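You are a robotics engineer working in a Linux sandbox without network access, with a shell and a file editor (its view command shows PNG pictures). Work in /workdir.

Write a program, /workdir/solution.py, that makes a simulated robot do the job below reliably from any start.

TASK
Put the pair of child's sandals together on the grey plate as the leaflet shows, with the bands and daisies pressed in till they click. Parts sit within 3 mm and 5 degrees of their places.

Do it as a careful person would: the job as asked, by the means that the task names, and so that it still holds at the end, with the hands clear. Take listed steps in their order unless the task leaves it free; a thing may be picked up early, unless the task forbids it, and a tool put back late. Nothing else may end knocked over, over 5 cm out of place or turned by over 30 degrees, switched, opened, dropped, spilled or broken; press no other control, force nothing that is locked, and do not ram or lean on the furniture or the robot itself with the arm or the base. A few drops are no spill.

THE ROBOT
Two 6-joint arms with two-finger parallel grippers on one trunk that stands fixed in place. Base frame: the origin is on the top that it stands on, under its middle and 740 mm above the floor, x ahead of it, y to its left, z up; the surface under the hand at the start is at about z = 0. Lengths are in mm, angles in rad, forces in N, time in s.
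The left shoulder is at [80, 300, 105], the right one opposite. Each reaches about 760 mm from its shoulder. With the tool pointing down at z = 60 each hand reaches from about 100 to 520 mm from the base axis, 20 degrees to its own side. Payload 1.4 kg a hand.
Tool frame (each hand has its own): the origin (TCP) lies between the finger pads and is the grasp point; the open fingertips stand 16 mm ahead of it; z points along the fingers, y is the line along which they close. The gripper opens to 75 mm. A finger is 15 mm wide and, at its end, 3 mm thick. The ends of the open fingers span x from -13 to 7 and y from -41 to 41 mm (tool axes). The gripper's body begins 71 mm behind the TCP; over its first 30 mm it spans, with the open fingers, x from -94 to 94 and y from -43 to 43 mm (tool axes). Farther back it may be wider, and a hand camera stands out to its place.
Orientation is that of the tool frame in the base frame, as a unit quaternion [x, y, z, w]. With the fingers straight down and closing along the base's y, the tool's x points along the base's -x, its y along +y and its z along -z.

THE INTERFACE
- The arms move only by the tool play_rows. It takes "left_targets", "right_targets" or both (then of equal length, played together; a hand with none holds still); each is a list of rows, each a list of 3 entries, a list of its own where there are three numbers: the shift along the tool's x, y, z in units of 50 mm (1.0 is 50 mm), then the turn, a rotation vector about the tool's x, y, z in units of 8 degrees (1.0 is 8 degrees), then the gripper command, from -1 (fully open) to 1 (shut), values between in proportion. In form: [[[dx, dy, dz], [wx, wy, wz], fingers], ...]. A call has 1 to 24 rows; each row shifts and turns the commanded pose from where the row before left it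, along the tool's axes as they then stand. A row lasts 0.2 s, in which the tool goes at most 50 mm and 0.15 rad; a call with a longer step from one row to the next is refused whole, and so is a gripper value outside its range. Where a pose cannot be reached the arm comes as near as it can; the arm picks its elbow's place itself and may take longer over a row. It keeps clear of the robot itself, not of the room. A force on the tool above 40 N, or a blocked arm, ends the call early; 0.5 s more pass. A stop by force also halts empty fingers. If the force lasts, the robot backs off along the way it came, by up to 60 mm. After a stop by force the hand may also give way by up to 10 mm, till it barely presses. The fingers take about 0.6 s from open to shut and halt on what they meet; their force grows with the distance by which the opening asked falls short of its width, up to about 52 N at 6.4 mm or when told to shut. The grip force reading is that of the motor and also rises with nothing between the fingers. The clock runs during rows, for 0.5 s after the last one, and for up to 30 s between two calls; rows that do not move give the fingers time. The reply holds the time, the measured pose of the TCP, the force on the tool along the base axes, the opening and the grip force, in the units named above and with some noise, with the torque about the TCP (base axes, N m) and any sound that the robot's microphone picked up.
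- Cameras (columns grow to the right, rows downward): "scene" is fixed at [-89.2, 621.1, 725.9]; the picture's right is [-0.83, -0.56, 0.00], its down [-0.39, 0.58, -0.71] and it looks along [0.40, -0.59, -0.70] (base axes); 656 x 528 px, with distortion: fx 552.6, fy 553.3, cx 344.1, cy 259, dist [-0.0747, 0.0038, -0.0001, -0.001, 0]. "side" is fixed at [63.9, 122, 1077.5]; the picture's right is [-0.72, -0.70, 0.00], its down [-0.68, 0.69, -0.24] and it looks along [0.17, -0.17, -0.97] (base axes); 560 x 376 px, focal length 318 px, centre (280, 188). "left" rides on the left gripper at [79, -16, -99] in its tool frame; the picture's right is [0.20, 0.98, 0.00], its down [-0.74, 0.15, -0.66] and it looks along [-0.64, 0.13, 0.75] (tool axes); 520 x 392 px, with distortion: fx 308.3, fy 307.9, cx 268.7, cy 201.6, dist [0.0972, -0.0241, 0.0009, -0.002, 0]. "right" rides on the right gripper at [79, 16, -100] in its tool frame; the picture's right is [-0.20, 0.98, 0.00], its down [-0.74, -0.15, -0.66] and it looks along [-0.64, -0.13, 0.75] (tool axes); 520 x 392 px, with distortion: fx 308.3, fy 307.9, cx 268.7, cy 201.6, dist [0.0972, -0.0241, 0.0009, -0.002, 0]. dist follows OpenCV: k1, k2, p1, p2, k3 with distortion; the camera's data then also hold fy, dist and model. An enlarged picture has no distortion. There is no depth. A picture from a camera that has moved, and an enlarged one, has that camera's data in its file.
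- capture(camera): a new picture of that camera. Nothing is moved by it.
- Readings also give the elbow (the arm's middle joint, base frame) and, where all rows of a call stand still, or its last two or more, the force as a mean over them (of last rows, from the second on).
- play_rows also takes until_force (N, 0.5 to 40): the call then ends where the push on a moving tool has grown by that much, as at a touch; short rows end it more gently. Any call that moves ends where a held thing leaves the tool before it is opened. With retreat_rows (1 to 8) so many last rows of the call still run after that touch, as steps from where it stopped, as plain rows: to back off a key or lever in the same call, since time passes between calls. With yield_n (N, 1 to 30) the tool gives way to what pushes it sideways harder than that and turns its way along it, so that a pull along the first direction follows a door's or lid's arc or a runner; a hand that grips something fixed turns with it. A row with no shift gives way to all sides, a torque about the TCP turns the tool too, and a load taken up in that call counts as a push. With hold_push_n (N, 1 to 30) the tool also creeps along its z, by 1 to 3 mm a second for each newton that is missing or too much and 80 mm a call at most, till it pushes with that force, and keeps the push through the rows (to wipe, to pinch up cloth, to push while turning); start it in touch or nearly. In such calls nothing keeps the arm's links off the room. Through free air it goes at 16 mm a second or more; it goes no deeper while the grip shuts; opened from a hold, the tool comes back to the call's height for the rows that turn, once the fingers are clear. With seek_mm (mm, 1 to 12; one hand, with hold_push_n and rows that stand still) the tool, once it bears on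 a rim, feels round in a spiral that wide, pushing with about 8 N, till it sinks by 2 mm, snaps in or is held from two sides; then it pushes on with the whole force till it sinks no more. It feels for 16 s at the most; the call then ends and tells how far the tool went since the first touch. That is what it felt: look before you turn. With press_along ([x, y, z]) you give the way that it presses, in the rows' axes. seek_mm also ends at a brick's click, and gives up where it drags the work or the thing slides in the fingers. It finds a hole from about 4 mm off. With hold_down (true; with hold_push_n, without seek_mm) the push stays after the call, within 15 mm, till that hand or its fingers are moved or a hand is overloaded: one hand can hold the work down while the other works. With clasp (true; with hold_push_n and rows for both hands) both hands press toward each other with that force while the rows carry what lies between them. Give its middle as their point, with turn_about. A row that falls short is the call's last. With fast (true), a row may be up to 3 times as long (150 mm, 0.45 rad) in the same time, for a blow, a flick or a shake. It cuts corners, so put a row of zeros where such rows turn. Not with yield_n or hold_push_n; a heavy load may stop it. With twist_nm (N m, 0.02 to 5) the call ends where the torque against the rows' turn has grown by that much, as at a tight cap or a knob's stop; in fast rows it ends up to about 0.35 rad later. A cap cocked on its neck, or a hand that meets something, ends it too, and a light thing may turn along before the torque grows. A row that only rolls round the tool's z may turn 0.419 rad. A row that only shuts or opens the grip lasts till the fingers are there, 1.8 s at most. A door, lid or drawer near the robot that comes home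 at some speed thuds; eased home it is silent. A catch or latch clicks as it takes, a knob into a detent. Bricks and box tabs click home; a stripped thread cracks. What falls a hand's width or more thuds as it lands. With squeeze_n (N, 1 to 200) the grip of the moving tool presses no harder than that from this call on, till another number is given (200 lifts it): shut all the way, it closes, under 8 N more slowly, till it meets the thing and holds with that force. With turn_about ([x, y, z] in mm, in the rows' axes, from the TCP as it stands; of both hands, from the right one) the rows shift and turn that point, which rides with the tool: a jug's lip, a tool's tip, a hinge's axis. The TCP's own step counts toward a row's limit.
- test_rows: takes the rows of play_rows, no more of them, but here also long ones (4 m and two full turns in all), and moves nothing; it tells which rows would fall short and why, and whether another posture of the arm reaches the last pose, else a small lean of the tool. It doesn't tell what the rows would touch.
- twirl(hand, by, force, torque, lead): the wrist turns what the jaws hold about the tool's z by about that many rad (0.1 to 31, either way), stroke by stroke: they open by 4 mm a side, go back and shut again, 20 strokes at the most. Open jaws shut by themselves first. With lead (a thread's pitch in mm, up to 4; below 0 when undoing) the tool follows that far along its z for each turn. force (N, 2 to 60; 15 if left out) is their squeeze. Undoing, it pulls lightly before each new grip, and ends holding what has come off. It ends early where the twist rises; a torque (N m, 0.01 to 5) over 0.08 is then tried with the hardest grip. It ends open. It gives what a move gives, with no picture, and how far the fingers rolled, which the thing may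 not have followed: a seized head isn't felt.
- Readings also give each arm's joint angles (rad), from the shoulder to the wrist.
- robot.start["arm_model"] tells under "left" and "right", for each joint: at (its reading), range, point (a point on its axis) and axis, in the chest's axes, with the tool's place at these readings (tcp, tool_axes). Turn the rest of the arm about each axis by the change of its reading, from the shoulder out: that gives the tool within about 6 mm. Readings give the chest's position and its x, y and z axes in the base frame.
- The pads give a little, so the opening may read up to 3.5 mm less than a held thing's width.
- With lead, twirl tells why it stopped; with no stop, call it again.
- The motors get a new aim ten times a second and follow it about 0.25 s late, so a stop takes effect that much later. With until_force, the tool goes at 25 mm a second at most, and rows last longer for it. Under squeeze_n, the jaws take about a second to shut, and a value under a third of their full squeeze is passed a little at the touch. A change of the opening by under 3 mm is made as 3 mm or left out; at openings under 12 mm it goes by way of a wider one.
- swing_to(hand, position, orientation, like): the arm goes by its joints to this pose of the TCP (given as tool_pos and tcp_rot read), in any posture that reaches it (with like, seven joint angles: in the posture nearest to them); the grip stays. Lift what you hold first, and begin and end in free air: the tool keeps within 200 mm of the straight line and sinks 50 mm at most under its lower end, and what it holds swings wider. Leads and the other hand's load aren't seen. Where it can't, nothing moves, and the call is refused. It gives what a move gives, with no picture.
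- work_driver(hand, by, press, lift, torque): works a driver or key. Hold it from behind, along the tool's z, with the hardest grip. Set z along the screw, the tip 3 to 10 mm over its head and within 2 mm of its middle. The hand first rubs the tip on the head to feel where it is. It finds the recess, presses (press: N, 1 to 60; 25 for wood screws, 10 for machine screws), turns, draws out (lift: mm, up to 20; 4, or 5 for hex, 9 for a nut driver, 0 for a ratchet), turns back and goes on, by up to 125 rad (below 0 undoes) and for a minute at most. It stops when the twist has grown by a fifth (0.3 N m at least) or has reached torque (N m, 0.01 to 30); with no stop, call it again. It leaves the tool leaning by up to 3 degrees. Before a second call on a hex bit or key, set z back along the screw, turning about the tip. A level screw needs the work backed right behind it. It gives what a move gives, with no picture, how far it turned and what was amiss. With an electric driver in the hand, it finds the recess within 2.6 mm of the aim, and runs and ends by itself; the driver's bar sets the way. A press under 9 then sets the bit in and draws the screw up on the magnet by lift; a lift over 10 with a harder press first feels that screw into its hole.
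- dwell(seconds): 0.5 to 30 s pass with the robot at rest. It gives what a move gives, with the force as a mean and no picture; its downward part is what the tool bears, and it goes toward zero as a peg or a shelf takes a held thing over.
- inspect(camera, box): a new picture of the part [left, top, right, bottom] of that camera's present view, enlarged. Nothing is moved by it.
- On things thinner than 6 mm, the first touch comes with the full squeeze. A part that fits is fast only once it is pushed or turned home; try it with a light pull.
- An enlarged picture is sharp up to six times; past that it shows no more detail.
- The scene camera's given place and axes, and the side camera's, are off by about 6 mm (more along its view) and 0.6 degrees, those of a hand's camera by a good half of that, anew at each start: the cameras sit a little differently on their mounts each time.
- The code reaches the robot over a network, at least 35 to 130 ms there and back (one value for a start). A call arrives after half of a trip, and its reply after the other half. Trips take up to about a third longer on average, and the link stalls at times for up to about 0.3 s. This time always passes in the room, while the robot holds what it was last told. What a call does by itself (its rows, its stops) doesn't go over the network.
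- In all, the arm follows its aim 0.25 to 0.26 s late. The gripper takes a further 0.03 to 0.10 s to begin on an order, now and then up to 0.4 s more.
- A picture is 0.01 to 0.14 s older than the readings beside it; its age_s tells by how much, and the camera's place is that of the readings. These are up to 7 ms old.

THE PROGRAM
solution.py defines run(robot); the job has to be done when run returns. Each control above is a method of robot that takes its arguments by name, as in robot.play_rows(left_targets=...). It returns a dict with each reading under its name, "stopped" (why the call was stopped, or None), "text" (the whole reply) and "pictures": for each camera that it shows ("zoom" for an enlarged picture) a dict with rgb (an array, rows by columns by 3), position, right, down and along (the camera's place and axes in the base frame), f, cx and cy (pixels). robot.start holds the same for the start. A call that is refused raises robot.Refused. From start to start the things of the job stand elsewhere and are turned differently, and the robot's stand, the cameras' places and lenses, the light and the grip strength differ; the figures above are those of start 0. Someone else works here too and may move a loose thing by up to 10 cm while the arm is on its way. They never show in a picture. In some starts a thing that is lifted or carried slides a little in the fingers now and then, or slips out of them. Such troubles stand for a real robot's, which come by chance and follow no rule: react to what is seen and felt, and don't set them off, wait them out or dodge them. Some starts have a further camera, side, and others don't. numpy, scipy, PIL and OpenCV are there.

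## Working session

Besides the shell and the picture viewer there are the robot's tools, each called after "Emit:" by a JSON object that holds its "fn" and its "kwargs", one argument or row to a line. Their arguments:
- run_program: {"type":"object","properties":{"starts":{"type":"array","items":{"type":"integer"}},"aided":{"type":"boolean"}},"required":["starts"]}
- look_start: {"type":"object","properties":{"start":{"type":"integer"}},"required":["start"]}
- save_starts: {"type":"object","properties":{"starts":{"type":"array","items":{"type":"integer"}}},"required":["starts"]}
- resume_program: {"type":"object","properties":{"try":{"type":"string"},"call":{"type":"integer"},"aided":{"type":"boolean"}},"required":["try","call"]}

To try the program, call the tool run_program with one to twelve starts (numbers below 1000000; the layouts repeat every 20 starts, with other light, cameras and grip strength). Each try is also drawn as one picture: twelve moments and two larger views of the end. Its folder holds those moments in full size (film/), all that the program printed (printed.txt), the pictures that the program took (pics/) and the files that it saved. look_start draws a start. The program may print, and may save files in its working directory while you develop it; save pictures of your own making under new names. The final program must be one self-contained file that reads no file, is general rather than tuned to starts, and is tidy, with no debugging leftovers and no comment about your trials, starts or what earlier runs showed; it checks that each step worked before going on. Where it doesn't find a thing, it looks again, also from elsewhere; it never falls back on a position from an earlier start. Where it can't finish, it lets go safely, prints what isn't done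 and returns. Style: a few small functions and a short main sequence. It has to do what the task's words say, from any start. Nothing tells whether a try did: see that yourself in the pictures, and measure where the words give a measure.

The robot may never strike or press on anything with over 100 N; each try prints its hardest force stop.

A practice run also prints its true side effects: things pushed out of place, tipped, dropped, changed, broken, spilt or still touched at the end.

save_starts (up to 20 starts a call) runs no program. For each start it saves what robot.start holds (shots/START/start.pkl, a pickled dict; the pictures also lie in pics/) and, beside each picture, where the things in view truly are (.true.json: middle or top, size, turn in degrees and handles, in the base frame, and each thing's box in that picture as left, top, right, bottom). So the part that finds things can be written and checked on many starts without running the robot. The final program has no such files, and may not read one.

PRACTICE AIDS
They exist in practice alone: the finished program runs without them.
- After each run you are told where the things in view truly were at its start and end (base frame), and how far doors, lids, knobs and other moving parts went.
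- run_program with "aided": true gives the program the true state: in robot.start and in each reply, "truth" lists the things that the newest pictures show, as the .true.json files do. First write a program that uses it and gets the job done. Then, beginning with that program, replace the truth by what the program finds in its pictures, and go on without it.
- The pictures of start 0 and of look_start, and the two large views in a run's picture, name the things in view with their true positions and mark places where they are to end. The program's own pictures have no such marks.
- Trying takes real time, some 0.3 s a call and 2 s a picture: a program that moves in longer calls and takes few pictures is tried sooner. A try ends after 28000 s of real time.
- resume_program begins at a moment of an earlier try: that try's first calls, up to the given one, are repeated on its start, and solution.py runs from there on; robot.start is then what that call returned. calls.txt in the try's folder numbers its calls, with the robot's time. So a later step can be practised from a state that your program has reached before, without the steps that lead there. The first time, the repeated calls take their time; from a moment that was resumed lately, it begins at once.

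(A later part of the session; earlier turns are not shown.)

Emit:
{"fn": "run_program", "kwargs": {
  "starts": [87,74,76,77,78,79,85,86,89,95,83,91]
}}

```text
start 87: the program ran to its end; ended at 1272 s after 1055 calls; force stops 0; side effects: none; picture: runs/050_start87/film.png
truly, at the start (base frame, mm): sandal assembly plate middle [303.0, 61.0, 8.0], turned -90.0 degrees; left sandal tread middle [323.0, 257.0, 29.0], turned 0.0 degrees; left cork platform middle [323.0, 357.0, 23.0], turned 0.0 degrees; left footbed middle [323.0, 457.0, 19.0], turned 0.0 degrees; right sandal tread middle [238.0, -68.0, 24.0], turned -16.0 degrees; right cork platform middle [313.0, -216.0, 23.0], turned 1.0 degrees; right footbed middle [315.0, -316.0, 19.0], turned 1.0 degrees; instep band middle [578.0, 465.0, 8.0], turned 160.0 degrees; middle band middle [467.0, 203.0, 13.0], turned -50.0 degrees; left toe band middle [585.0, 358.0, 8.0], turned 26.0 degrees; daisy stud middle [453.0, 384.0, 15.0], turned 178.0 degrees; instep band middle [493.0, -322.0, 40.0], turned 1.0 degrees; middle band middle [488.0, -107.0, 32.0], turned 1.0 degrees; right toe band middle [491.0, -217.0, 31.0], turned 1.0 degrees; daisy stud middle [446.0, -231.0, 15.0], turned 105.0 degrees; left sandal parts board middle [365.0, 358.0, 11.0], turned -90.0 degrees
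truly, at the end (base frame, mm): sandal assembly plate middle [303.0, 61.0, 8.0], turned -90.0 degrees; left sandal tread middle [303.0, 111.0, 21.0], turned 0.0 degrees; left cork platform middle [302.0, 111.0, 21.0], turned 0.0 degrees; left footbed middle [302.0, 110.0, 31.0], turned 0.0 degrees; right sandal tread middle [303.0, 12.0, 21.0], turned 0.0 degrees; right cork platform middle [302.0, 12.0, 21.0], turned 0.0 degrees; right footbed middle [302.0, 12.0, 31.0], turned 0.0 degrees; instep band middle [296.0, 114.0, 51.0], turned 1.0 degrees; middle band middle [336.0, 111.0, 43.0], turned 180.0 degrees; left toe band middle [375.0, 109.0, 42.0], turned 0.0 degrees; daisy stud middle [375.0, 109.0, 64.0], turned 90.0 degrees; instep band middle [296.0, 9.0, 51.0], turned -1.0 degrees; middle band middle [336.0, 12.0, 43.0], turned 0.0 degrees; right toe band middle [375.0, 14.0, 42.0], turned 0.0 degrees; daisy stud middle [375.0, 14.0, 64.0], turned 149.0 degrees; left sandal parts board middle [366.0, 357.0, 11.0], turned -90.0 degrees
refine 170 daisy 0.93/247 [-0.2, 0.4, 0.4, -0.2, 0.3, -0.6] | footbed 0.88/19 [-0.2, 0.5, 0.4, 0.1, 0.0, 0.0] | instep 0.80/9  | middle 0.90/109  | toe 0.97/182 
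[1037]    miss [-0.2  0.2  0.9  0.  -0.  -0.5] 0.3
[1044]  refine 171 daisy 0.90/114 [0.8, -0.8, 0.7, -0.2, 0.3, -0.2] | footbed 0.74/29 [0.9, -0.7, 0.8, -0.0, 0.1, -0.1] | instep 0.50/0  | middle 0.97/95  | toe 0.93/52 
[1047]  refine 172 daisy 0.88/103 [0.3, 0.1, -0.3, -0.2, -0.1, -0.2] | footbed 0.93/35 [0.3, 0.8, -0.2, -0.1, 0.1, 0.1] | instep 0.50/0  | middle 0.96/87  | toe 0.94/42 
[1049] over [ 0.08  0.25 -1.39  0.15  0.07  0.02] [2.8, -1.1, 1.5]
[1050] HEARD snap
[1050] press left [ 0.26 -0.21  1.  ] 0.0 20 stopped in row 17 snap [-0.06  0.18 -1.7  -1.29 -2.63 -0.03] [-2.8, 2.0, 4.5]
[1053]  refine 173 daisy 0.91/114 [0.9, 1.2, -1.3, -0.1, 0.2, 0.3] | footbed 0.74/28 [0.7, 0.0, 0.1, -0.1, 0.2, 0.3] | instep 0.50/0  | middle 0.97/91  | toe 0.92/41 
[1053]    miss [ 0.2  0.4 -0.3  0.3 -0.1 -0.9] 0.4
Both sandals are put together.
.                                                                                                                                                                                                                                                                                                                                                                                                                                                                                                                                                                                                                                                                                                                                                                                                                                                                                                                                                                                                                                                                                                                                                                                                                                                                                                                                                                                                                                                                                                          
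clicks 8 troubles 2 errors 0 heard []

start 74: the program ran to its end; ended at 1109 s after 949 calls; force stops 0; side effects: none; picture: runs/050_start74/film.png
truly, at the start (base frame, mm): sandal assembly plate middle [257.0, 34.0, 8.0], turned -94.0 degrees; left sandal tread middle [208.0, 158.0, 25.0], turned -163.0 degrees; left cork platform middle [273.0, 307.0, 23.0], turned 0.0 degrees; left footbed middle [273.0, 407.0, 19.0], turned 0.0 degrees; right sandal tread middle [222.0, -133.0, 25.0], turned -22.0 degrees; right cork platform middle [256.0, -272.0, 23.0], turned -1.0 degrees; right footbed middle [255.0, -372.0, 19.0], turned -1.0 degrees; instep band middle [451.0, 418.0, 40.0], turned 0.0 degrees; middle band middle [435.0, 113.0, 8.0], turned 17.0 degrees; left toe band middle [489.0, 341.0, 21.0], turned 180.0 degrees; daisy stud middle [422.0, 311.0, 15.0], turned -135.0 degrees; instep band middle [455.0, -385.0, 21.0], turned 179.0 degrees; middle band middle [435.0, -170.0, 32.0], turned -1.0 degrees; right toe band middle [434.0, -279.0, 31.0], turned -1.0 degrees; daisy stud middle [383.0, -184.0, 15.0], turned 53.0 degrees; left sandal parts board middle [315.0, 308.0, 11.0], turned -90.0 degrees
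truly, at the end (base frame, mm): sandal assembly plate middle [257.0, 34.0, 8.0], turned -94.0 degrees; left sandal tread middle [261.0, 84.0, 21.0], turned -4.0 degrees; left cork platform middle [261.0, 84.0, 21.0], turned -4.0 degrees; left footbed middle [261.0, 84.0, 31.0], turned -4.0 degrees; right sandal tread middle [253.0, -15.0, 21.0], turned -5.0 degrees; right cork platform middle [254.0, -15.0, 21.0], turned -5.0 degrees; right footbed middle [253.0, -15.0, 31.0], turned -5.0 degrees; instep band middle [255.0, 88.0, 51.0], turned -4.0 degrees; middle band middle [294.0, 82.0, 43.0], turned 176.0 degrees; left toe band middle [333.0, 76.0, 42.0], turned 176.0 degrees; daisy stud middle [333.0, 76.0, 64.0], turned -153.0 degrees; instep band middle [247.0, -18.0, 51.0], turned -5.0 degrees; middle band middle [287.0, -18.0, 43.0], turned 175.0 degrees; right toe band middle [326.0, -19.0, 42.0], turned 175.0 degrees; daisy stud middle [326.0, -19.0, 64.0], turned 84.0 degrees; left sandal parts board middle [315.0, 308.0, 11.0], turned -90.0 degrees
31]  refine 157 daisy 0.89/234 [0.2, -0.3, 0.5, -1.1, -0.4, -0.4] | footbed 0.88/18 [-0.0, -0.0, 0.5, -0.0, 0.0, 0.1] | instep 0.85/14  | middle 0.93/172  | toe 0.96/142 
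[931]    miss [-0.2 -0.1  1.   0.4  0.1 -1. ] 0.2
[938]  refine 158 daisy 0.89/110 [0.2, -1.3, -0.6, 1.0, 0.3, -0.4] | footbed 0.86/35 [-0.2, -1.4, 0.2, 0.1, 0.4, -0.0] | instep 0.50/0  | middle 0.96/83  | toe 0.93/37 
[941]  refine 159 daisy 0.85/103 [0.0, -0.2, 0.1, 0.1, 0.1, 0.2] | footbed 0.76/31 [0.0, -0.2, 0.4, -0.0, 0.2, -0.1] | instep 0.50/0  | middle 0.97/84  | toe 0.93/38 
[943] over [-0.6  -1.61 -0.26  0.13  0.1  -0.14] [0.2, 0.4, 1.1]
[944] HEARD snap
[944] press right [0.24 0.31 1.  ] 0.0 20 stopped in row 16 snap [-1.23 -0.18 -2.01  1.07 -0.75  0.1 ] [-3.6, -4.5, 3.5]
[947]  refine 160 daisy 0.91/112 [-0.9, 0.1, -0.6, -0.3, -0.2, 0.3] | footbed 0.82/34 [-1.0, 0.1, 0.1, -0.0, 0.0, 0.4] | instep 0.50/0  | middle 0.97/87  | toe 0.93/37 
[947]    miss [ 0.2 -0.   0.2 -0.4  0.5 -1.1] 0.1
Both sandals are put together.
.                                                                                                                                                                                                                                                                                                                                                                                                                                                                                                                                                                                                                                                                                                                                                                                                                                                                                                                                                                                                                                                                                                                                                                                                                                                                                                                                                                                                                                                                                                          
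clicks 8 troubles 0 errors 0 heard []

start 76: the program ran to its end; ended at 1139 s after 980 calls; force stops 0; side effects: none; picture: runs/050_start76/film.png
truly, at the start (base frame, mm): sandal assembly plate middle [280.0, 75.0, 8.0], turned -90.0 degrees; left sandal tread middle [273.0, 257.0, 29.0], turned 0.0 degrees; left cork platform middle [273.0, 357.0, 23.0], turned 0.0 degrees; left footbed middle [273.0, 457.0, 19.0], turned 0.0 degrees; right sandal tread middle [196.0, -82.0, 26.0], turned -172.0 degrees; right cork platform middle [273.0, -207.0, 23.0], turned 0.0 degrees; right footbed middle [273.0, -307.0, 19.0], turned 0.0 degrees; instep band middle [431.0, 548.0, 8.0], turned 102.0 degrees; middle band middle [437.0, 231.0, 16.0], turned 83.0 degrees; left toe band middle [487.0, 351.0, 9.0], turned -104.0 degrees; daisy stud middle [411.0, 362.0, 15.0], turned -34.0 degrees; instep band middle [446.0, -359.0, 20.0], turned 74.0 degrees; middle band middle [451.0, -103.0, 32.0], turned 0.0 degrees; right toe band middle [465.0, -242.0, 22.0], turned -19.0 degrees; daisy stud middle [355.0, -81.0, 15.0], turned -132.0 degrees; left sandal parts board middle [315.0, 358.0, 11.0], turned -90.0 degrees
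truly, at the end (base frame, mm): sandal assembly plate middle [280.0, 75.0, 8.0], turned -90.0 degrees; left sandal tread middle [279.0, 126.0, 21.0], turned 1.0 degrees; left cork platform middle [279.0, 126.0, 21.0], turned 1.0 degrees; left footbed middle [279.0, 126.0, 31.0], turned 1.0 degrees; right sandal tread middle [279.0, 26.0, 21.0], turned 0.0 degrees; right cork platform middle [279.0, 26.0, 21.0], turned -1.0 degrees; right footbed middle [279.0, 25.0, 31.0], turned -1.0 degrees; instep band middle [272.0, 130.0, 51.0], turned -179.0 degrees; middle band middle [312.0, 127.0, 43.0], turned -179.0 degrees; left toe band middle [351.0, 125.0, 42.0], turned 1.0 degrees; daisy stud middle [351.0, 125.0, 64.0], turned -88.0 degrees; instep band middle [272.0, 22.0, 51.0], turned -1.0 degrees; middle band middle [312.0, 25.0, 43.0], turned -1.0 degrees; right toe band middle [351.0, 27.0, 42.0], turned -1.0 degrees; daisy stud middle [351.0, 27.0, 64.0], turned -90.0 degrees; left sandal parts board middle [315.0, 358.0, 11.0], turned -90.0 degrees
4
[962]  refine 159 daisy 0.94/217 [-0.3, -0.3, 0.3, -0.2, -0.1, 0.7] | footbed 0.82/11 [-0.3, -0.2, 0.4, 0.0, 0.0, -0.0] | instep 0.90/33  | middle 0.88/87  | toe 0.92/135 
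[962]    miss [ 0.4 -0.   0.8  0.  -0.1  1. ] 0.4
[969]  refine 160 daisy 0.90/111 [0.2, 0.0, 0.6, -0.8, 0.0, -0.2] | footbed 0.74/28 [0.6, 0.3, 0.6, -0.1, 0.0, -0.2] | instep 0.50/0  | middle 0.97/93  | toe 0.93/50 
[972]  refine 161 daisy 0.86/103 [0.2, 0.5, 0.3, -0.1, 0.0, -0.0] | footbed 0.73/27 [0.1, 0.4, 0.3, -0.1, 0.1, 0.2] | instep 0.50/0  | middle 0.96/88  | toe 0.93/40 
[974] over [-0.1  -0.64  0.79  0.08  0.09 -0.43] [-0.2, 0.0, 2.2]
[975] HEARD snap
[975] press left [ 0.27 -0.22  1.  ] 0.0 20 stopped in row 16 snap [-0.21  1.18 -2.6  -0.65 -1.15 -0.22] [-4.0, 3.4, 1.3]
[978]  refine 162 daisy 0.88/110 [0.5, 1.1, -0.6, -0.1, -0.2, 0.1] | footbed 0.74/28 [0.6, 0.4, 0.0, -0.0, 0.1, 0.2] | instep 0.50/0  | middle 0.96/90  | toe 0.94/42 
[978]    miss [-0.2  0.3  0.2 -0.8 -0.4  0.8] 0.2
Both sandals are put together.
.                                                                                                                                                                                                                                                                                                                                                                                                                                                                                                                                                                                                                                                                                                                                                                                                                                                                                                                                                                                                                                                                                                                                                                                                                                                                                                                                                                                                                                                                                                          
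clicks 8 troubles 0 errors 0 heard []

start 77: the program ran to its end; ended at 1162 s after 1006 calls; force stops 0; side effects: none; picture: runs/050_start77/film.png
truly, at the start (base frame, mm): sandal assembly plate middle [259.0, 124.0, 8.0], turned -82.0 degrees; left sandal tread middle [273.0, 307.0, 29.0], turned 0.0 degrees; left cork platform middle [273.0, 407.0, 23.0], turned 0.0 degrees; left footbed middle [273.0, 507.0, 19.0], turned 0.0 degrees; right sandal tread middle [246.0, -39.0, 29.0], turned 15.0 degrees; right cork platform middle [273.0, -157.0, 23.0], turned 0.0 degrees; right footbed middle [273.0, -257.0, 19.0], turned 0.0 degrees; instep band middle [536.0, 444.0, 17.0], turned -69.0 degrees; middle band middle [451.0, 303.0, 32.0], turned 0.0 degrees; left toe band middle [541.0, 425.0, 8.0], turned -69.0 degrees; daisy stud middle [400.0, 358.0, 21.0], turned -90.0 degrees; instep band middle [470.0, -336.0, 8.0], turned -62.0 degrees; middle band middle [451.0, -53.0, 32.0], turned 0.0 degrees; right toe band middle [440.0, -206.0, 16.0], turned -174.0 degrees; daisy stud middle [424.0, -144.0, 14.0], turned 53.0 degrees; duster middle [214.0, 655.0, 19.0], its own corners [[283.0, 700.0, 1.0], [262.0, 626.0, 18.0], [124.0, 604.0, 1.0], [127.0, 686.0, 11.0]], 24% lying open
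truly, at the end (base frame, mm): sandal assembly plate middle [259.0, 124.0, 8.0], turned -82.0 degrees; left sandal tread middle [251.0, 174.0, 21.0], turned 8.0 degrees; left cork platform middle [251.0, 175.0, 21.0], turned 9.0 degrees; left footbed middle [251.0, 174.0, 31.0], turned 8.0 degrees; right sandal tread middle [266.0, 75.0, 21.0], turned 8.0 degrees; right cork platform middle [266.0, 75.0, 21.0], turned 7.0 degrees; right footbed middle [266.0, 76.0, 31.0], turned 7.0 degrees; instep band middle [244.0, 177.0, 51.0], turned -171.0 degrees; middle band middle [284.0, 180.0, 43.0], turned 9.0 degrees; left toe band middle [323.0, 184.0, 42.0], turned 9.0 degrees; daisy stud middle [323.0, 184.0, 64.0], turned 99.0 degrees; instep band middle [260.0, 70.0, 51.0], turned -172.0 degrees; middle band middle [299.0, 79.0, 43.0], turned 7.0 degrees; right toe band middle [338.0, 86.0, 42.0], turned -172.0 degrees; daisy stud middle [338.0, 86.0, 64.0], turned -86.0 degrees; left sandal parts board middle [315.0, 408.0, 11.0], turned -90.0 degrees
ne 157 daisy 0.97/252 [0.1, -0.7, 1.2, -0.4, -0.3, -3.3] | footbed 0.78/51 [0.8, -0.4, 0.8, 0.0, -0.2, 0.1] | instep 0.59/7  | middle 0.84/150  | toe 0.97/113 
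[988]    miss [-0.2 -0.2  1.1 -0.2 -0.1 -3.9] 0.3
[995]  refine 158 daisy 0.92/116 [0.3, 1.0, -0.4, -0.3, -0.0, -0.1] | footbed 0.93/36 [0.2, 1.6, -0.1, -0.1, 0.2, -0.1] | instep 0.50/0  | middle 0.96/87  | toe 0.93/39 
[998]  refine 159 daisy 0.90/111 [0.0, 0.3, -0.3, -0.0, 0.1, 0.2] | footbed 0.73/27 [-0.2, -0.5, -0.2, -0.0, 0.1, 0.3] | instep 0.50/0  | middle 0.95/87  | toe 0.93/37 
[1000] over [-0.39  1.06  0.9   0.2   0.02 -0.12] [0.3, -0.3, 1.9]
[1001] HEARD snap
[1001] press left [ 0.34 -0.25  1.  ] 0.0 20 stopped in row 14 snap [-0.9   0.74 -2.31 -0.82 -1.22 -0.17] [-3.3, 4.3, 3.5]
[1004]  refine 160 daisy 0.92/114 [0.1, -0.1, -0.8, -0.0, -0.0, 0.3] | footbed 0.90/34 [-0.2, -0.6, 0.2, -0.1, 0.1, 0.1] | instep 0.50/0  | middle 0.93/87  | toe 0.94/43 
[1004]    miss [-0.2 -0.2  0.1 -0.2 -0.5 -3.8] 0.3
Both sandals are put together.
.                                                                                                                                                                                                                                                                                                                                                                                                                                                                                                                                                                                                                                                                                                                                                                                                                                                                                                                                                                                                                                                                                                                                                                                                                                                                                                                                                                                                                                                                                                          
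clicks 8 troubles 0 errors 0 heard []

start 78: the program ran to its end; ended at 1096 s after 961 calls; force stops 0; side effects: none; picture: runs/050_start78/film.png
truly, at the start (base frame, mm): sandal assembly plate middle [280.0, -75.0, 8.0], turned -90.0 degrees; left sandal tread middle [273.0, 107.0, 29.0], turned 0.0 degrees; left cork platform middle [273.0, 207.0, 23.0], turned 0.0 degrees; left footbed middle [273.0, 307.0, 19.0], turned 0.0 degrees; right sandal tread middle [262.0, -255.0, 29.0], turned 2.0 degrees; right cork platform middle [267.0, -355.0, 23.0], turned 2.0 degrees; right footbed middle [271.0, -455.0, 19.0], turned 2.0 degrees; instep band middle [451.0, 318.0, 40.0], turned 0.0 degrees; middle band middle [437.0, 56.0, 16.0], turned 90.0 degrees; left toe band middle [457.0, -55.0, 8.0], turned -105.0 degrees; daisy stud middle [400.0, 158.0, 21.0], turned -90.0 degrees; instep band middle [459.0, -517.0, 13.0], turned -86.0 degrees; middle band middle [440.0, -243.0, 32.0], turned 2.0 degrees; right toe band middle [445.0, -353.0, 31.0], turned 2.0 degrees; daisy stud middle [391.0, -300.0, 21.0], turned -88.0 degrees; right sandal parts board middle [308.0, -354.0, 11.0], turned -88.0 degrees
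truly, at the end (base frame, mm): sandal assembly plate middle [280.0, -75.0, 8.0], turned -90.0 degrees; left sandal tread middle [280.0, -24.0, 21.0], turned 0.0 degrees; left cork platform middle [280.0, -25.0, 21.0], turned 0.0 degrees; left footbed middle [281.0, -25.0, 31.0], turned 0.0 degrees; right sandal tread middle [280.0, -125.0, 21.0], turned 0.0 degrees; right cork platform middle [280.0, -125.0, 21.0], turned 0.0 degrees; right footbed middle [280.0, -125.0, 31.0], turned 0.0 degrees; instep band middle [274.0, -21.0, 51.0], turned 179.0 degrees; middle band middle [314.0, -25.0, 43.0], turned 0.0 degrees; left toe band middle [353.0, -27.0, 42.0], turned 0.0 degrees; daisy stud middle [353.0, -27.0, 64.0], turned -90.0 degrees; instep band middle [273.0, -128.0, 51.0], turned 180.0 degrees; middle band middle [313.0, -125.0, 43.0], turned -180.0 degrees; right toe band middle [352.0, -123.0, 42.0], turned -1.0 degrees; daisy stud middle [352.0, -123.0, 64.0], turned 149.0 degrees; duster middle [214.0, 455.0, 19.0], its own corners [[283.0, 500.0, 1.0], [262.0, 426.0, 18.0], [124.0, 404.0, 1.0], [127.0, 486.0, 11.0]], 24% lying open
 refine 152 daisy 0.97/239 [-0.5, 0.1, -0.1, 0.2, -0.4, 0.1] | footbed 0.90/40 [-0.2, 0.1, 0.4, 0.1, 0.0, -0.0] | instep 0.50/0  | middle 0.98/115  | toe 0.95/164 
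[943]    miss [-0.1  0.1  0.7  0.3 -0.  -0.4] 0.2
[950]  refine 153 daisy 0.97/125 [0.3, -0.6, -0.3, 0.6, -0.1, 0.3] | footbed 0.82/34 [-0.2, -1.2, -0.5, -0.1, 0.1, 0.5] | instep 0.50/0  | middle 0.97/85  | toe 0.93/39 
[953]  refine 154 daisy 0.97/120 [0.2, -0.2, -0.3, -0.0, 0.1, 0.1] | footbed 0.84/34 [0.3, -0.2, -0.4, -0.1, 0.1, -0.1] | instep 0.50/0  | middle 0.97/85  | toe 0.93/37 
[955] over [ 0.3  -0.05  0.37  0.4  -0.04  0.18] [-0.3, 0.6, 1.2]
[956] HEARD snap
[956] press right [0.32 0.16 1.  ] 0.0 20 stopped in row 13 snap [-0.83 -0.19 -1.67  0.57 -0.77  0.26] [-4.3, -1.7, 3.5]
[959]  refine 155 daisy 0.97/126 [0.8, -0.9, -0.9, -0.0, -0.0, -0.3] | footbed 0.43/16 [0.9, -0.6, 0.1, -0.0, 0.1, -0.2] | instep 0.50/0  | middle 0.95/84  | toe 0.93/38 
[959]    miss [-0.   0.3  0.2 -0.5  0.3 -0.6] 0.3
Both sandals are put together.
.                                                                                                                                                                                                                                                                                                                                                                                                                                                                                                                                                                                                                                                                                                                                                                                                                                                                                                                                                                                                                                                                                                                                                                                                                                                                                                                                                                                                                                                                                                          
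clicks 8 troubles 0 errors 0 heard []

start 79: the program ran to its end; ended at 939 s after 831 calls; force stops 0; side effects: none; picture: runs/050_start79/film.png
truly, at the start (base frame, mm): sandal assembly plate middle [271.0, 135.0, 8.0], turned -92.0 degrees; left sandal tread middle [273.0, 307.0, 29.0], turned 0.0 degrees; left cork platform middle [273.0, 407.0, 23.0], turned 0.0 degrees; left footbed middle [273.0, 507.0, 19.0], turned 0.0 degrees; right sandal tread middle [273.0, -57.0, 29.0], turned 0.0 degrees; right cork platform middle [273.0, -157.0, 23.0], turned 0.0 degrees; right footbed middle [273.0, -257.0, 19.0], turned 0.0 degrees; instep band middle [446.0, 548.0, 20.0], turned -98.0 degrees; middle band middle [451.0, 303.0, 32.0], turned 0.0 degrees; left toe band middle [499.0, 433.0, 8.0], turned 71.0 degrees; daisy stud middle [400.0, 358.0, 21.0], turned -90.0 degrees; instep band middle [484.0, -336.0, 8.0], turned -64.0 degrees; middle band middle [451.0, -53.0, 32.0], turned 0.0 degrees; right toe band middle [451.0, -163.0, 31.0], turned 0.0 degrees; daisy stud middle [409.0, -52.0, 15.0], turned -123.0 degrees; left sandal parts board middle [315.0, 408.0, 11.0], turned -90.0 degrees
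truly, at the end (base frame, mm): sandal assembly plate middle [271.0, 135.0, 8.0], turned -92.0 degrees; left sandal tread middle [272.0, 185.0, 21.0], turned -2.0 degrees; left cork platform middle [272.0, 185.0, 21.0], turned -2.0 degrees; left footbed middle [272.0, 185.0, 31.0], turned -2.0 degrees; right sandal tread middle [269.0, 87.0, 21.0], turned -2.0 degrees; right cork platform middle [268.0, 87.0, 21.0], turned -2.0 degrees; right footbed middle [269.0, 87.0, 31.0], turned -2.0 degrees; instep band middle [266.0, 189.0, 51.0], turned 178.0 degrees; middle band middle [306.0, 184.0, 43.0], turned -2.0 degrees; left toe band middle [344.0, 181.0, 42.0], turned -2.0 degrees; daisy stud middle [344.0, 181.0, 64.0], turned 92.0 degrees; instep band middle [262.0, 83.0, 51.0], turned -1.0 degrees; middle band middle [302.0, 85.0, 43.0], turned -1.0 degrees; right toe band middle [341.0, 87.0, 42.0], turned -1.0 degrees; daisy stud middle [341.0, 87.0, 64.0], turned -91.0 degrees; left sandal parts board middle [315.0, 408.0, 11.0], turned -90.0 degrees
.4
[813]  refine 135 daisy 0.90/240 [-0.3, -0.2, 0.4, 0.0, -0.3, 0.6] | footbed 0.75/41 [-0.0, -0.3, 0.1, -0.1, -0.1, 0.0] | instep 0.27/0  | middle 0.80/129  | toe 0.96/185 
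[813]    miss [ 0.1  0.3  1.  -0.   0.3  0.7] 0.3
[820]  refine 136 daisy 0.90/111 [0.6, 0.7, -0.2, -0.5, 0.2, 0.1] | footbed 0.55/20 [0.4, 1.1, 0.4, 0.0, 0.0, 0.1] | instep 0.50/0  | middle 0.97/90  | toe 0.94/41 
[823]  refine 137 daisy 0.87/106 [0.0, -0.0, 0.3, -0.1, 0.2, -0.2] | footbed 0.49/17 [0.2, -0.4, -0.0, 0.2, -0.0, -0.2] | instep 0.50/0  | middle 0.97/89  | toe 0.95/59 
[825] over [ 0.44 -0.2   0.67  0.01 -0.02 -0.18] [0.0, 0.9, 2.1]
[826] HEARD snap
[826] press left [ 0.29 -0.22  1.  ] 0.4 20 stopped in row 13 snap [-0.71  0.45 -1.54 -0.76 -0.85 -0.1 ] [-4.2, 1.3, 2.9]
[829]  refine 138 daisy 0.88/112 [0.3, 1.1, -0.8, 0.2, -0.2, 0.3] | footbed 0.55/20 [0.3, 1.0, 0.5, 0.0, 0.0, 0.4] | instep 0.50/0  | middle 0.97/91  | toe 0.93/40 
[829]    miss [ 0.5  0.1 -0.4  0.2 -0.3  0.5] 0.6
Both sandals are put together.
.                                                                                                                                                                                                                                                                                                                                                                                                                                                                                                                                                                                                                                                                                                                                                                                                                                                                                                                                                                                                                                                                                                                                                                                                                                                                                                                                                                                                                                                                                                          
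clicks 8 troubles 0 errors 0 heard []

start 85: the program ran to its end; ended at 1103 s after 963 calls; force stops 0; side effects: none; picture: runs/050_start85/film.png
truly, at the start (base frame, mm): sandal assembly plate middle [267.0, -71.0, 8.0], turned -89.0 degrees; left sandal tread middle [188.0, 54.0, 25.0], turned 35.0 degrees; left cork platform middle [257.0, 211.0, 23.0], turned 1.0 degrees; left footbed middle [256.0, 311.0, 19.0], turned 1.0 degrees; right sandal tread middle [296.0, -215.0, 25.0], turned 7.0 degrees; right cork platform middle [274.0, -365.0, 23.0], turned 1.0 degrees; right footbed middle [275.0, -465.0, 19.0], turned 1.0 degrees; instep band middle [407.0, 365.0, 13.0], turned -132.0 degrees; middle band middle [436.0, 109.0, 32.0], turned 1.0 degrees; left toe band middle [545.0, 198.0, 8.0], turned 82.0 degrees; daisy stud middle [348.0, 69.0, 15.0], turned -19.0 degrees; instep band middle [463.0, -466.0, 20.0], turned -19.0 degrees; middle band middle [450.0, -258.0, 32.0], turned 1.0 degrees; right toe band middle [453.0, -415.0, 15.0], turned -40.0 degrees; daisy stud middle [394.0, -294.0, 15.0], turned 7.0 degrees; right sandal parts board middle [316.0, -365.0, 11.0], turned -89.0 degrees
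truly, at the end (base frame, mm): sandal assembly plate middle [267.0, -71.0, 8.0], turned -89.0 degrees; left sandal tread middle [266.0, -21.0, 21.0], turned 1.0 degrees; left cork platform middle [265.0, -21.0, 21.0], turned 1.0 degrees; left footbed middle [266.0, -21.0, 31.0], turned 1.0 degrees; right sandal tread middle [267.0, -121.0, 21.0], turned 0.0 degrees; right cork platform middle [267.0, -122.0, 21.0], turned 0.0 degrees; right footbed middle [267.0, -122.0, 31.0], turned 0.0 degrees; instep band middle [259.0, -18.0, 51.0], turned -179.0 degrees; middle band middle [299.0, -21.0, 43.0], turned 1.0 degrees; left toe band middle [338.0, -22.0, 42.0], turned 1.0 degrees; daisy stud middle [338.0, -22.0, 64.0], turned -28.0 degrees; instep band middle [261.0, -125.0, 51.0], turned -180.0 degrees; middle band middle [301.0, -122.0, 43.0], turned -180.0 degrees; right toe band middle [339.0, -119.0, 42.0], turned 0.0 degrees; daisy stud middle [339.0, -119.0, 64.0], turned 150.0 degrees; duster middle [214.0, 455.0, 19.0], its own corners [[283.0, 500.0, 1.0], [262.0, 426.0, 18.0], [124.0, 404.0, 1.0], [127.0, 486.0, 11.0]], 24% lying open
efine 154 daisy 0.94/246 [-0.3, 0.3, 1.2, -0.2, 0.4, -0.4] | footbed 0.95/56 [-0.3, 0.2, 0.8, -0.0, -0.1, -0.1] | instep 0.50/0  | middle 0.93/172  | toe 0.97/164 
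[945]    miss [-0.1 -0.2  0.9 -0.1  0.2 -0.3] 0.3
[952]  refine 155 daisy 0.96/121 [0.6, -0.5, -0.1, 0.7, 0.1, 0.1] | footbed 0.93/39 [0.6, -0.6, -0.1, 0.0, 0.0, 0.0] | instep 0.50/0  | middle 0.94/84  | toe 0.93/40 
[955]  refine 156 daisy 0.96/114 [0.4, -0.5, -0.1, -0.1, 0.0, -0.0] | footbed 0.93/39 [0.4, -0.5, 0.2, -0.0, 0.1, -0.1] | instep 0.50/0  | middle 0.93/81  | toe 0.93/39 
[957] over [-0.11  0.96  0.28  0.11 -0.16  0.22] [-2.3, -0.9, 0.2]
[958] HEARD snap
[958] press right [0.35 0.2  1.  ] 0.0 20 stopped in row 14 snap [-0.11  0.49 -2.27  0.54 -0.82  0.21] [-4.6, -2.4, 2.7]
[961]  refine 157 daisy 0.96/120 [-0.1, -0.8, -1.5, -0.2, 0.1, -0.0] | footbed 0.93/39 [0.3, -0.6, -0.7, -0.1, -0.1, -0.1] | instep 0.50/0  | middle 0.91/80  | toe 0.91/38 
[961]    miss [-0.2 -0.  -0.2  0.4 -0.1 -0.1] 0.1
Both sandals are put together.
.                                                                                                                                                                                                                                                                                                                                                                                                                                                                                                                                                                                                                                                                                                                                                                                                                                                                                                                                                                                                                                                                                                                                                                                                                                                                                                                                                                                                                                                                                                          
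clicks 8 troubles 1 errors 0 heard []

start 86: the program ran to its end; ended at 1138 s after 1010 calls; force stops 0; side effects: none; picture: runs/050_start86/film.png
truly, at the start (base frame, mm): sandal assembly plate middle [327.0, -9.0, 8.0], turned -90.0 degrees; left sandal tread middle [319.0, 192.0, 29.0], turned 1.0 degrees; left cork platform middle [317.0, 292.0, 23.0], turned 1.0 degrees; left footbed middle [314.0, 392.0, 19.0], turned 1.0 degrees; right sandal tread middle [292.0, -130.0, 26.0], turned -143.0 degrees; right cork platform middle [320.0, -291.0, 23.0], turned 0.0 degrees; right footbed middle [320.0, -391.0, 19.0], turned 0.0 degrees; instep band middle [500.0, 422.0, 23.0], turned 68.0 degrees; middle band middle [582.0, 305.0, 8.0], turned 63.0 degrees; left toe band middle [494.0, 302.0, 31.0], turned 1.0 degrees; daisy stud middle [471.0, 196.0, 15.0], turned 120.0 degrees; instep band middle [463.0, -355.0, 16.0], turned 59.0 degrees; middle band middle [498.0, -187.0, 32.0], turned 0.0 degrees; right toe band middle [498.0, -297.0, 31.0], turned 0.0 degrees; daisy stud middle [447.0, -242.0, 21.0], turned -90.0 degrees; left sandal parts board middle [359.0, 293.0, 11.0], turned -89.0 degrees
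truly, at the end (base frame, mm): sandal assembly plate middle [327.0, -9.0, 8.0], turned -90.0 degrees; left sandal tread middle [327.0, 42.0, 21.0], turned 0.0 degrees; left cork platform middle [327.0, 42.0, 21.0], turned 0.0 degrees; left footbed middle [327.0, 42.0, 31.0], turned 0.0 degrees; right sandal tread middle [327.0, -58.0, 21.0], turned 0.0 degrees; right cork platform middle [327.0, -57.0, 21.0], turned 0.0 degrees; right footbed middle [327.0, -58.0, 31.0], turned 0.0 degrees; instep band middle [321.0, 45.0, 51.0], turned 180.0 degrees; middle band middle [361.0, 42.0, 43.0], turned -1.0 degrees; left toe band middle [400.0, 39.0, 42.0], turned 0.0 degrees; daisy stud middle [400.0, 39.0, 64.0], turned 150.0 degrees; instep band middle [321.0, -61.0, 51.0], turned 0.0 degrees; middle band middle [361.0, -58.0, 43.0], turned 0.0 degrees; right toe band middle [400.0, -55.0, 42.0], turned 0.0 degrees; daisy stud middle [400.0, -55.0, 64.0], turned -30.0 degrees; duster middle [264.0, 555.0, 19.0], its own corners [[333.0, 600.0, 1.0], [312.0, 526.0, 18.0], [174.0, 504.0, 1.0], [177.0, 586.0, 11.0]], 24% lying open
]  refine 168 daisy 0.94/231 [0.4, 0.4, 0.9, 0.4, 0.2, 0.0] | footbed 0.70/20 [0.1, 0.3, 0.7, -0.0, -0.1, 0.1] | instep 0.91/48  | middle 0.90/134  | toe 0.96/174 
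[992]    miss [ 0.  -0.1  1.   0.4  0.  -0.1] 0.1
[999]  refine 169 daisy 0.90/115 [0.3, -0.1, 0.0, 0.2, 0.2, 0.3] | footbed 0.61/24 [-0.3, -0.7, 0.2, -0.1, 0.3, 0.4] | instep 0.50/0  | middle 0.97/85  | toe 0.93/37 
[1002]  refine 170 daisy 0.88/105 [0.1, 0.5, 0.4, 0.3, 0.0, -0.0] | footbed 0.59/23 [0.1, 0.5, 0.5, -0.2, 0.0, 0.0] | instep 0.50/0  | middle 0.97/85  | toe 0.93/37 
[1004] over [ 0.14 -0.23  1.36 -0.01 -0.29 -0.08] [-0.5, -0.5, 1.9]
[1005] HEARD snap
[1005] press right [0.34 0.29 1.  ] 0.0 20 stopped in row 17 snap [ 0.27 -2.24 -3.54  1.28 -2.07 -0.12] [-3.1, -2.1, 3.0]
[1008]  refine 171 daisy 0.90/116 [-0.3, -0.5, -1.7, -0.1, 0.2, 0.2] | footbed 0.59/23 [-0.3, -0.1, -0.6, -0.0, 0.2, -0.1] | instep 0.50/0  | middle 0.97/85  | toe 0.93/36 
[1008]    miss [-0.1 -0.5  0.1  1.1 -0.1  0. ] 0.4
Both sandals are put together.
.                                                                                                                                                                                                                                                                                                                                                                                                                                                                                                                                                                                                                                                                                                                                                                                                                                                                                                                                                                                                                                                                                                                                                                                                                                                                                                                                                                                                                                                                                                          
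clicks 8 troubles 2 errors 0 heard []

start 89: the program ran to its end; ended at 1157 s after 974 calls; force stops 0; side effects: none; picture: runs/050_start89/film.png
truly, at the start (base frame, mm): sandal assembly plate middle [264.0, 24.0, 8.0], turned -96.0 degrees; left sandal tread middle [273.0, 207.0, 29.0], turned 0.0 degrees; left cork platform middle [273.0, 307.0, 23.0], turned 0.0 degrees; left footbed middle [273.0, 407.0, 19.0], turned 0.0 degrees; right sandal tread middle [179.0, -113.0, 21.0], turned -155.0 degrees; right cork platform middle [260.0, -272.0, 23.0], turned 3.0 degrees; right footbed middle [264.0, -372.0, 19.0], turned 3.0 degrees; instep band middle [513.0, 432.0, 8.0], turned -23.0 degrees; middle band middle [443.0, 257.0, 30.0], turned -95.0 degrees; left toe band middle [495.0, 335.0, 8.0], turned 78.0 degrees; daisy stud middle [429.0, 138.0, 12.0], turned 177.0 degrees; instep band middle [442.0, -375.0, 40.0], turned 3.0 degrees; middle band middle [433.0, -160.0, 32.0], turned 3.0 degrees; right toe band middle [438.0, -270.0, 31.0], turned 3.0 degrees; daisy stud middle [386.0, -180.0, 15.0], turned -80.0 degrees; left sandal parts board middle [315.0, 308.0, 11.0], turned -90.0 degrees
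truly, at the end (base frame, mm): sandal assembly plate middle [264.0, 24.0, 8.0], turned -96.0 degrees; left sandal tread middle [268.0, 75.0, 21.0], turned -6.0 degrees; left cork platform middle [268.0, 75.0, 21.0], turned -6.0 degrees; left footbed middle [268.0, 75.0, 31.0], turned -6.0 degrees; right sandal tread middle [259.0, -24.0, 21.0], turned -6.0 degrees; right cork platform middle [259.0, -24.0, 21.0], turned -6.0 degrees; right footbed middle [259.0, -24.0, 31.0], turned -6.0 degrees; instep band middle [263.0, 80.0, 51.0], turned -6.0 degrees; middle band middle [302.0, 72.0, 43.0], turned -5.0 degrees; left toe band middle [340.0, 66.0, 42.0], turned -5.0 degrees; daisy stud middle [340.0, 66.0, 64.0], turned -155.0 degrees; instep band middle [252.0, -27.0, 51.0], turned -6.0 degrees; middle band middle [292.0, -28.0, 43.0], turned -6.0 degrees; right toe band middle [331.0, -30.0, 42.0], turned -6.0 degrees; daisy stud middle [331.0, -30.0, 64.0], turned 143.0 degrees; left sandal parts board middle [315.0, 308.0, 11.0], turned -90.0 degrees
]  refine 159 daisy 0.94/251 [0.3, -0.2, 0.5, -0.2, 0.2, 0.8] | footbed 0.34/10 [0.4, -0.3, 0.5, -0.1, -0.0, -0.0] | instep 0.77/17  | middle 0.91/132  | toe 0.96/178 
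[956]    miss [ 0.  -0.3  0.9  0.   0.1  0.7] 0.3
[963]  refine 160 daisy 0.88/110 [0.4, 0.5, -0.1, -0.6, 0.2, -0.0] | footbed 0.75/30 [0.2, 0.4, 0.2, -0.1, 0.3, -0.1] | instep 0.50/0  | middle 0.97/83  | toe 0.93/36 
[966]  refine 161 daisy 0.88/107 [-0.0, 0.1, 0.2, -0.2, -0.0, -0.2] | footbed 0.82/33 [0.0, 0.2, 0.4, -0.1, 0.1, 0.1] | instep 0.50/0  | middle 0.97/83  | toe 0.93/34 
[968] over [ 0.29  0.64  0.85 -0.24 -0.17  0.2 ] [-0.1, 0.4, 1.8]
[969] HEARD snap
[969] press left [ 0.3  -0.23  1.  ] 0.0 20 stopped in row 15 snap [-0.31  1.99 -2.16 -0.73 -0.91  0.1 ] [-3.4, 3.1, 2.3]
[972]  refine 162 daisy 0.88/111 [-0.3, 0.7, -1.0, 0.1, -0.1, 0.0] | footbed 0.34/12 [-0.1, 0.1, -0.1, -0.0, -0.0, 0.1] | instep 0.50/0  | middle 0.97/83  | toe 0.93/34 
[972]    miss [-0.   0.1  0.1 -0.4  0.4  0.5] 0.1
Both sandals are put together.
.                                                                                                                                                                                                                                                                                                                                                                                                                                                                                                                                                                                                                                                                                                                                                                                                                                                                                                                                                                                                                                                                                                                                                                                                                                                                                                                                                                                                                                                                                                          
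clicks 8 troubles 0 errors 0 heard []

start 95: the program ran to its end; ended at 1481 s after 1326 calls; force stops 0; side effects: none; picture: runs/050_start95/film.png
truly, at the start (base frame, mm): sandal assembly plate middle [312.0, 128.0, 8.0], turned -95.0 degrees; left sandal tread middle [323.0, 307.0, 29.0], turned 0.0 degrees; left cork platform middle [323.0, 407.0, 23.0], turned 0.0 degrees; left footbed middle [323.0, 507.0, 19.0], turned 0.0 degrees; right sandal tread middle [306.0, -66.0, 29.0], turned 2.0 degrees; right cork platform middle [310.0, -166.0, 23.0], turned 2.0 degrees; right footbed middle [314.0, -266.0, 19.0], turned 2.0 degrees; instep band middle [497.0, 557.0, 20.0], turned 102.0 degrees; middle band middle [501.0, 303.0, 32.0], turned 0.0 degrees; left toe band middle [501.0, 413.0, 31.0], turned 0.0 degrees; daisy stud middle [462.0, 364.0, 17.0], turned -68.0 degrees; instep band middle [539.0, -123.0, 8.0], turned -160.0 degrees; middle band middle [483.0, -54.0, 32.0], turned 2.0 degrees; right toe band middle [465.0, -134.0, 16.0], turned -100.0 degrees; daisy stud middle [461.0, -274.0, 15.0], turned 96.0 degrees; duster middle [264.0, 655.0, 19.0], its own corners [[333.0, 700.0, 1.0], [312.0, 626.0, 18.0], [174.0, 604.0, 1.0], [177.0, 686.0, 11.0]], 24% lying open
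truly, at the end (base frame, mm): sandal assembly plate middle [312.0, 128.0, 8.0], turned -95.0 degrees; left sandal tread middle [318.0, 175.0, 21.0], turned -4.0 degrees; left cork platform middle [319.0, 175.0, 21.0], turned -4.0 degrees; left footbed middle [319.0, 175.0, 31.0], turned -4.0 degrees; right sandal tread middle [308.0, 79.0, 21.0], turned -6.0 degrees; right cork platform middle [307.0, 79.0, 21.0], turned -6.0 degrees; right footbed middle [307.0, 78.0, 31.0], turned -6.0 degrees; instep band middle [313.0, 180.0, 51.0], turned 177.0 degrees; middle band middle [352.0, 174.0, 43.0], turned 176.0 degrees; left toe band middle [391.0, 169.0, 42.0], turned -4.0 degrees; daisy stud middle [391.0, 169.0, 64.0], turned -34.0 degrees; instep band middle [301.0, 75.0, 51.0], turned -6.0 degrees; middle band middle [341.0, 75.0, 43.0], turned -6.0 degrees; right toe band middle [380.0, 74.0, 42.0], turned 174.0 degrees; daisy stud middle [380.0, 74.0, 64.0], turned 143.0 degrees; left sandal parts board middle [366.0, 408.0, 11.0], turned -90.0 degrees
fine 215 daisy 0.97/253 [-0.0, -0.8, 1.1, -0.3, 0.7, -1.3] | footbed 0.93/54 [0.4, -0.2, 0.8, -0.0, -0.1, 0.2] | instep 0.50/0  | middle 0.94/146  | toe 0.98/120 
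[1308]    miss [ 0.2 -0.   0.9  0.2  0.1 -1.6] 0.2
[1315]  refine 216 daisy 0.94/118 [0.6, 0.2, 0.1, -0.4, 0.3, -0.0] | footbed 0.90/35 [0.5, -0.1, -0.2, -0.1, 0.0, 0.2] | instep 0.50/0  | middle 0.96/89  | toe 0.94/42 
[1318]  refine 217 daisy 0.92/110 [0.5, 0.6, -0.1, -0.1, 0.2, 0.0] | footbed 0.90/35 [0.3, 0.2, -0.2, -0.1, 0.1, 0.1] | instep 0.50/0  | middle 0.97/87  | toe 0.93/40 
[1320] over [-0.96 -0.96  1.04  0.05  0.1  -0.19] [-2.8, 0.7, 0.4]
[1321] HEARD snap
[1321] press left [ 0.27 -0.27  1.  ] 0.0 20 stopped in row 17 snap [-1.43  0.58 -2.71 -1.09 -1.32 -0.2 ] [-4.9, 2.9, 1.9]
[1324]  refine 218 daisy 0.95/122 [0.8, 1.3, -0.9, -0.0, -0.2, 0.4] | footbed 0.90/35 [0.4, 0.9, 0.1, -0.0, -0.0, 0.2] | instep 0.50/0  | middle 0.96/89  | toe 0.89/39 
[1324]    miss [ 0.1 -0.2  0.1  0.2 -0.3 -1.8] 0.2
Both sandals are put together.
.                                                                                                                                                                                                                                                                                                                                                                                                                                                                                                                                                                                                                                                                                                                                                                                                                                                                                                                                                                                                                                                                                                                                                                                                                                                                                                                                                                                                                                                                                                          
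clicks 8 troubles 5 errors 0 heard []

start 83: the program ran to its end; ended at 1067 s after 905 calls; force stops 0; side effects: none; picture: runs/050_start83/film.png
truly, at the start (base frame, mm): sandal assembly plate middle [311.0, 77.0, 8.0], turned -87.0 degrees; left sandal tread middle [235.0, 227.0, 25.0], turned -17.0 degrees; left cork platform middle [323.0, 357.0, 23.0], turned 0.0 degrees; left footbed middle [323.0, 457.0, 19.0], turned 0.0 degrees; right sandal tread middle [282.0, -75.0, 27.0], turned 18.0 degrees; right cork platform middle [321.0, -207.0, 23.0], turned 0.0 degrees; right footbed middle [321.0, -307.0, 19.0], turned 0.0 degrees; instep band middle [533.0, 436.0, 13.0], turned -152.0 degrees; middle band middle [501.0, 253.0, 32.0], turned 0.0 degrees; left toe band middle [507.0, 352.0, 20.0], turned -77.0 degrees; daisy stud middle [450.0, 308.0, 21.0], turned -90.0 degrees; instep band middle [520.0, -395.0, 8.0], turned 123.0 degrees; middle band middle [499.0, -102.0, 32.0], turned 0.0 degrees; right toe band middle [499.0, -212.0, 31.0], turned 0.0 degrees; daisy stud middle [455.0, -248.0, 15.0], turned 154.0 degrees; left sandal parts board middle [365.0, 358.0, 11.0], turned -90.0 degrees
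truly, at the end (base frame, mm): sandal assembly plate middle [311.0, 77.0, 8.0], turned -87.0 degrees; left sandal tread middle [308.0, 127.0, 21.0], turned 3.0 degrees; left cork platform middle [307.0, 127.0, 21.0], turned 2.0 degrees; left footbed middle [307.0, 126.0, 31.0], turned 2.0 degrees; right sandal tread middle [313.0, 27.0, 21.0], turned 2.0 degrees; right cork platform middle [313.0, 26.0, 21.0], turned 2.0 degrees; right footbed middle [313.0, 26.0, 31.0], turned 2.0 degrees; instep band middle [301.0, 130.0, 51.0], turned 2.0 degrees; middle band middle [341.0, 128.0, 43.0], turned -178.0 degrees; left toe band middle [380.0, 128.0, 42.0], turned -178.0 degrees; daisy stud middle [380.0, 128.0, 64.0], turned 32.0 degrees; instep band middle [307.0, 22.0, 51.0], turned 2.0 degrees; middle band middle [346.0, 27.0, 43.0], turned 2.0 degrees; right toe band middle [385.0, 31.0, 42.0], turned 2.0 degrees; daisy stud middle [385.0, 31.0, 64.0], turned -149.0 degrees; left sandal parts board middle [365.0, 358.0, 11.0], turned -90.0 degrees

[887]  refine 152 daisy 0.88/236 [0.1, -0.1, 0.8, -0.6, -0.1, -0.6] | footbed 0.61/34 [0.5, -0.2, 0.3, 0.0, -0.2, 0.1] | instep 0.74/29  | middle 0.93/138  | toe 0.97/161 
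[887]    miss [ 0.   0.2  1.1  0.3  0.2 -0.7] 0.2
[894]  refine 153 daisy 0.87/108 [1.0, 0.6, 0.1, -0.3, 0.2, 0.3] | footbed 0.74/29 [0.7, 0.3, 0.3, -0.1, 0.2, 0.3] | instep 0.50/0  | middle 0.97/91  | toe 0.94/41 
[897]  refine 154 daisy 0.87/106 [-0.1, 0.2, 0.1, 0.1, 0.1, -0.3] | footbed 0.93/35 [-0.1, 0.3, 0.0, -0.1, 0.1, -0.0] | instep 0.50/0  | middle 0.96/89  | toe 0.94/41 
[899] over [-0.2   1.2  -2.46  0.38  0.12  0.06] [1.5, -2.0, 2.3]
[900] HEARD snap
[900] press left [ 0.27 -0.22  1.  ] 0.2 20 stopped in row 15 snap [-0.16  1.2  -2.88 -0.64 -1.19  0.3 ] [-4.8, 3.7, 2.4]
[903]  refine 155 daisy 0.88/113 [0.4, 0.6, -0.7, -0.1, -0.1, 0.3] | footbed 0.74/28 [0.5, -0.0, 0.2, -0.0, 0.1, 0.1] | instep 0.50/0  | middle 0.97/90  | toe 0.94/42 
[903]    miss [ 0.3 -0.1  0.4  0.4  0.4 -0.7] 0.3
Both sandals are put together.
.                                                                                                                                                                                                                                                                                                                                                                                                                                                                                                                                                                                                                                                                                                                                                                                                                                                                                                                                                                                                                                                                                                                                                                                                                                                                                                                                                                                                                                                                                                          
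clicks 8 troubles 0 errors 0 heard []

start 91: the program ran to its end; ended at 1156 s after 996 calls; force stops 0; side effects: none; picture: runs/050_start91/film.png
truly, at the start (base frame, mm): sandal assembly plate middle [280.0, 25.0, 8.0], turned -90.0 degrees; left sandal tread middle [238.0, 200.0, 29.0], turned 4.0 degrees; left cork platform middle [273.0, 307.0, 23.0], turned 0.0 degrees; left footbed middle [273.0, 407.0, 19.0], turned 0.0 degrees; right sandal tread middle [286.0, -135.0, 26.0], turned 6.0 degrees; right cork platform middle [262.0, -271.0, 23.0], turned 6.0 degrees; right footbed middle [271.0, -370.0, 19.0], turned 6.0 degrees; instep band middle [469.0, 457.0, 9.0], turned -135.0 degrees; middle band middle [503.0, 278.0, 8.0], turned 41.0 degrees; left toe band middle [451.0, 313.0, 31.0], turned 0.0 degrees; daisy stud middle [399.0, 152.0, 7.0], turned -155.0 degrees; instep band middle [508.0, -333.0, 30.0], turned -98.0 degrees; middle band middle [466.0, -172.0, 22.0], turned 5.0 degrees; right toe band middle [430.0, -310.0, 16.0], turned -179.0 degrees; daisy stud middle [383.0, -209.0, 21.0], turned -84.0 degrees; left sandal parts board middle [315.0, 308.0, 11.0], turned -90.0 degrees
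truly, at the end (base frame, mm): sandal assembly plate middle [280.0, 25.0, 8.0], turned -90.0 degrees; left sandal tread middle [279.0, 76.0, 21.0], turned 1.0 degrees; left cork platform middle [279.0, 76.0, 21.0], turned 0.0 degrees; left footbed middle [279.0, 75.0, 31.0], turned 0.0 degrees; right sandal tread middle [281.0, -24.0, 21.0], turned 0.0 degrees; right cork platform middle [281.0, -23.0, 21.0], turned 0.0 degrees; right footbed middle [280.0, -23.0, 31.0], turned 0.0 degrees; instep band middle [272.0, 79.0, 51.0], turned 0.0 degrees; middle band middle [312.0, 76.0, 43.0], turned -179.0 degrees; left toe band middle [351.0, 74.0, 42.0], turned -179.0 degrees; daisy stud middle [351.0, 74.0, 64.0], turned -89.0 degrees; instep band middle [274.0, -27.0, 51.0], turned 0.0 degrees; middle band middle [314.0, -24.0, 43.0], turned 0.0 degrees; right toe band middle [353.0, -21.0, 42.0], turned -179.0 degrees; daisy stud middle [353.0, -21.0, 64.0], turned 150.0 degrees; left sandal parts board middle [315.0, 308.0, 11.0], turned -90.0 degrees
78]  refine 162 daisy 0.88/239 [0.3, -0.4, 0.1, 0.3, 0.0, 0.4] | footbed 0.85/50 [0.2, -0.4, -0.3, 0.1, -0.0, -0.2] | instep 0.38/0  | middle 0.79/117  | toe 0.93/148 
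[978]    miss [-0.1  0.2  1.1  0.1 -0.2  0.7] 0.2
[985]  refine 163 daisy 0.93/115 [1.1, 1.0, 0.0, -0.3, 0.3, -0.3] | footbed 0.93/40 [0.6, 1.5, 0.2, -0.1, 0.0, -0.3] | instep 0.50/0  | middle 0.92/81  | toe 0.93/38 
[988]  refine 164 daisy 0.90/109 [0.4, 0.4, 0.1, -0.1, -0.0, -0.1] | footbed 0.93/38 [0.6, 0.1, 0.1, -0.0, 0.0, 0.2] | instep 0.50/0  | middle 0.92/81  | toe 0.93/37 
[990] over [ 0.1   0.1  -1.2   0.21 -0.04  0.13] [-1.3, -0.1, 0.5]
[991] HEARD snap
[991] press left [ 0.26 -0.21  1.  ] 0.0 20 stopped in row 13 snap [-0.69  0.11 -1.85 -0.42 -0.82  0.13] [-4.2, 2.8, 1.9]
[994]  refine 165 daisy 0.93/115 [-0.2, 0.2, -0.5, 0.0, -0.1, -0.1] | footbed 0.93/39 [0.1, -0.1, 0.2, -0.0, -0.0, -0.1] | instep 0.50/0  | middle 0.92/83  | toe 0.93/38 
[994]    miss [-0.4  0.2  0.5 -0.2 -0.3  0.4] 0.4
Both sandals are put together.
.                                                                                                                                                                                                                                                                                                                                                                                                                                                                                                                                                                                                                                                                                                                                                                                                                                                                                                                                                                                                                                                                                                                                                                                                                                                                                                                                                                                                                                                                                                          
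clicks 8 troubles 0 errors 0 heard []
```

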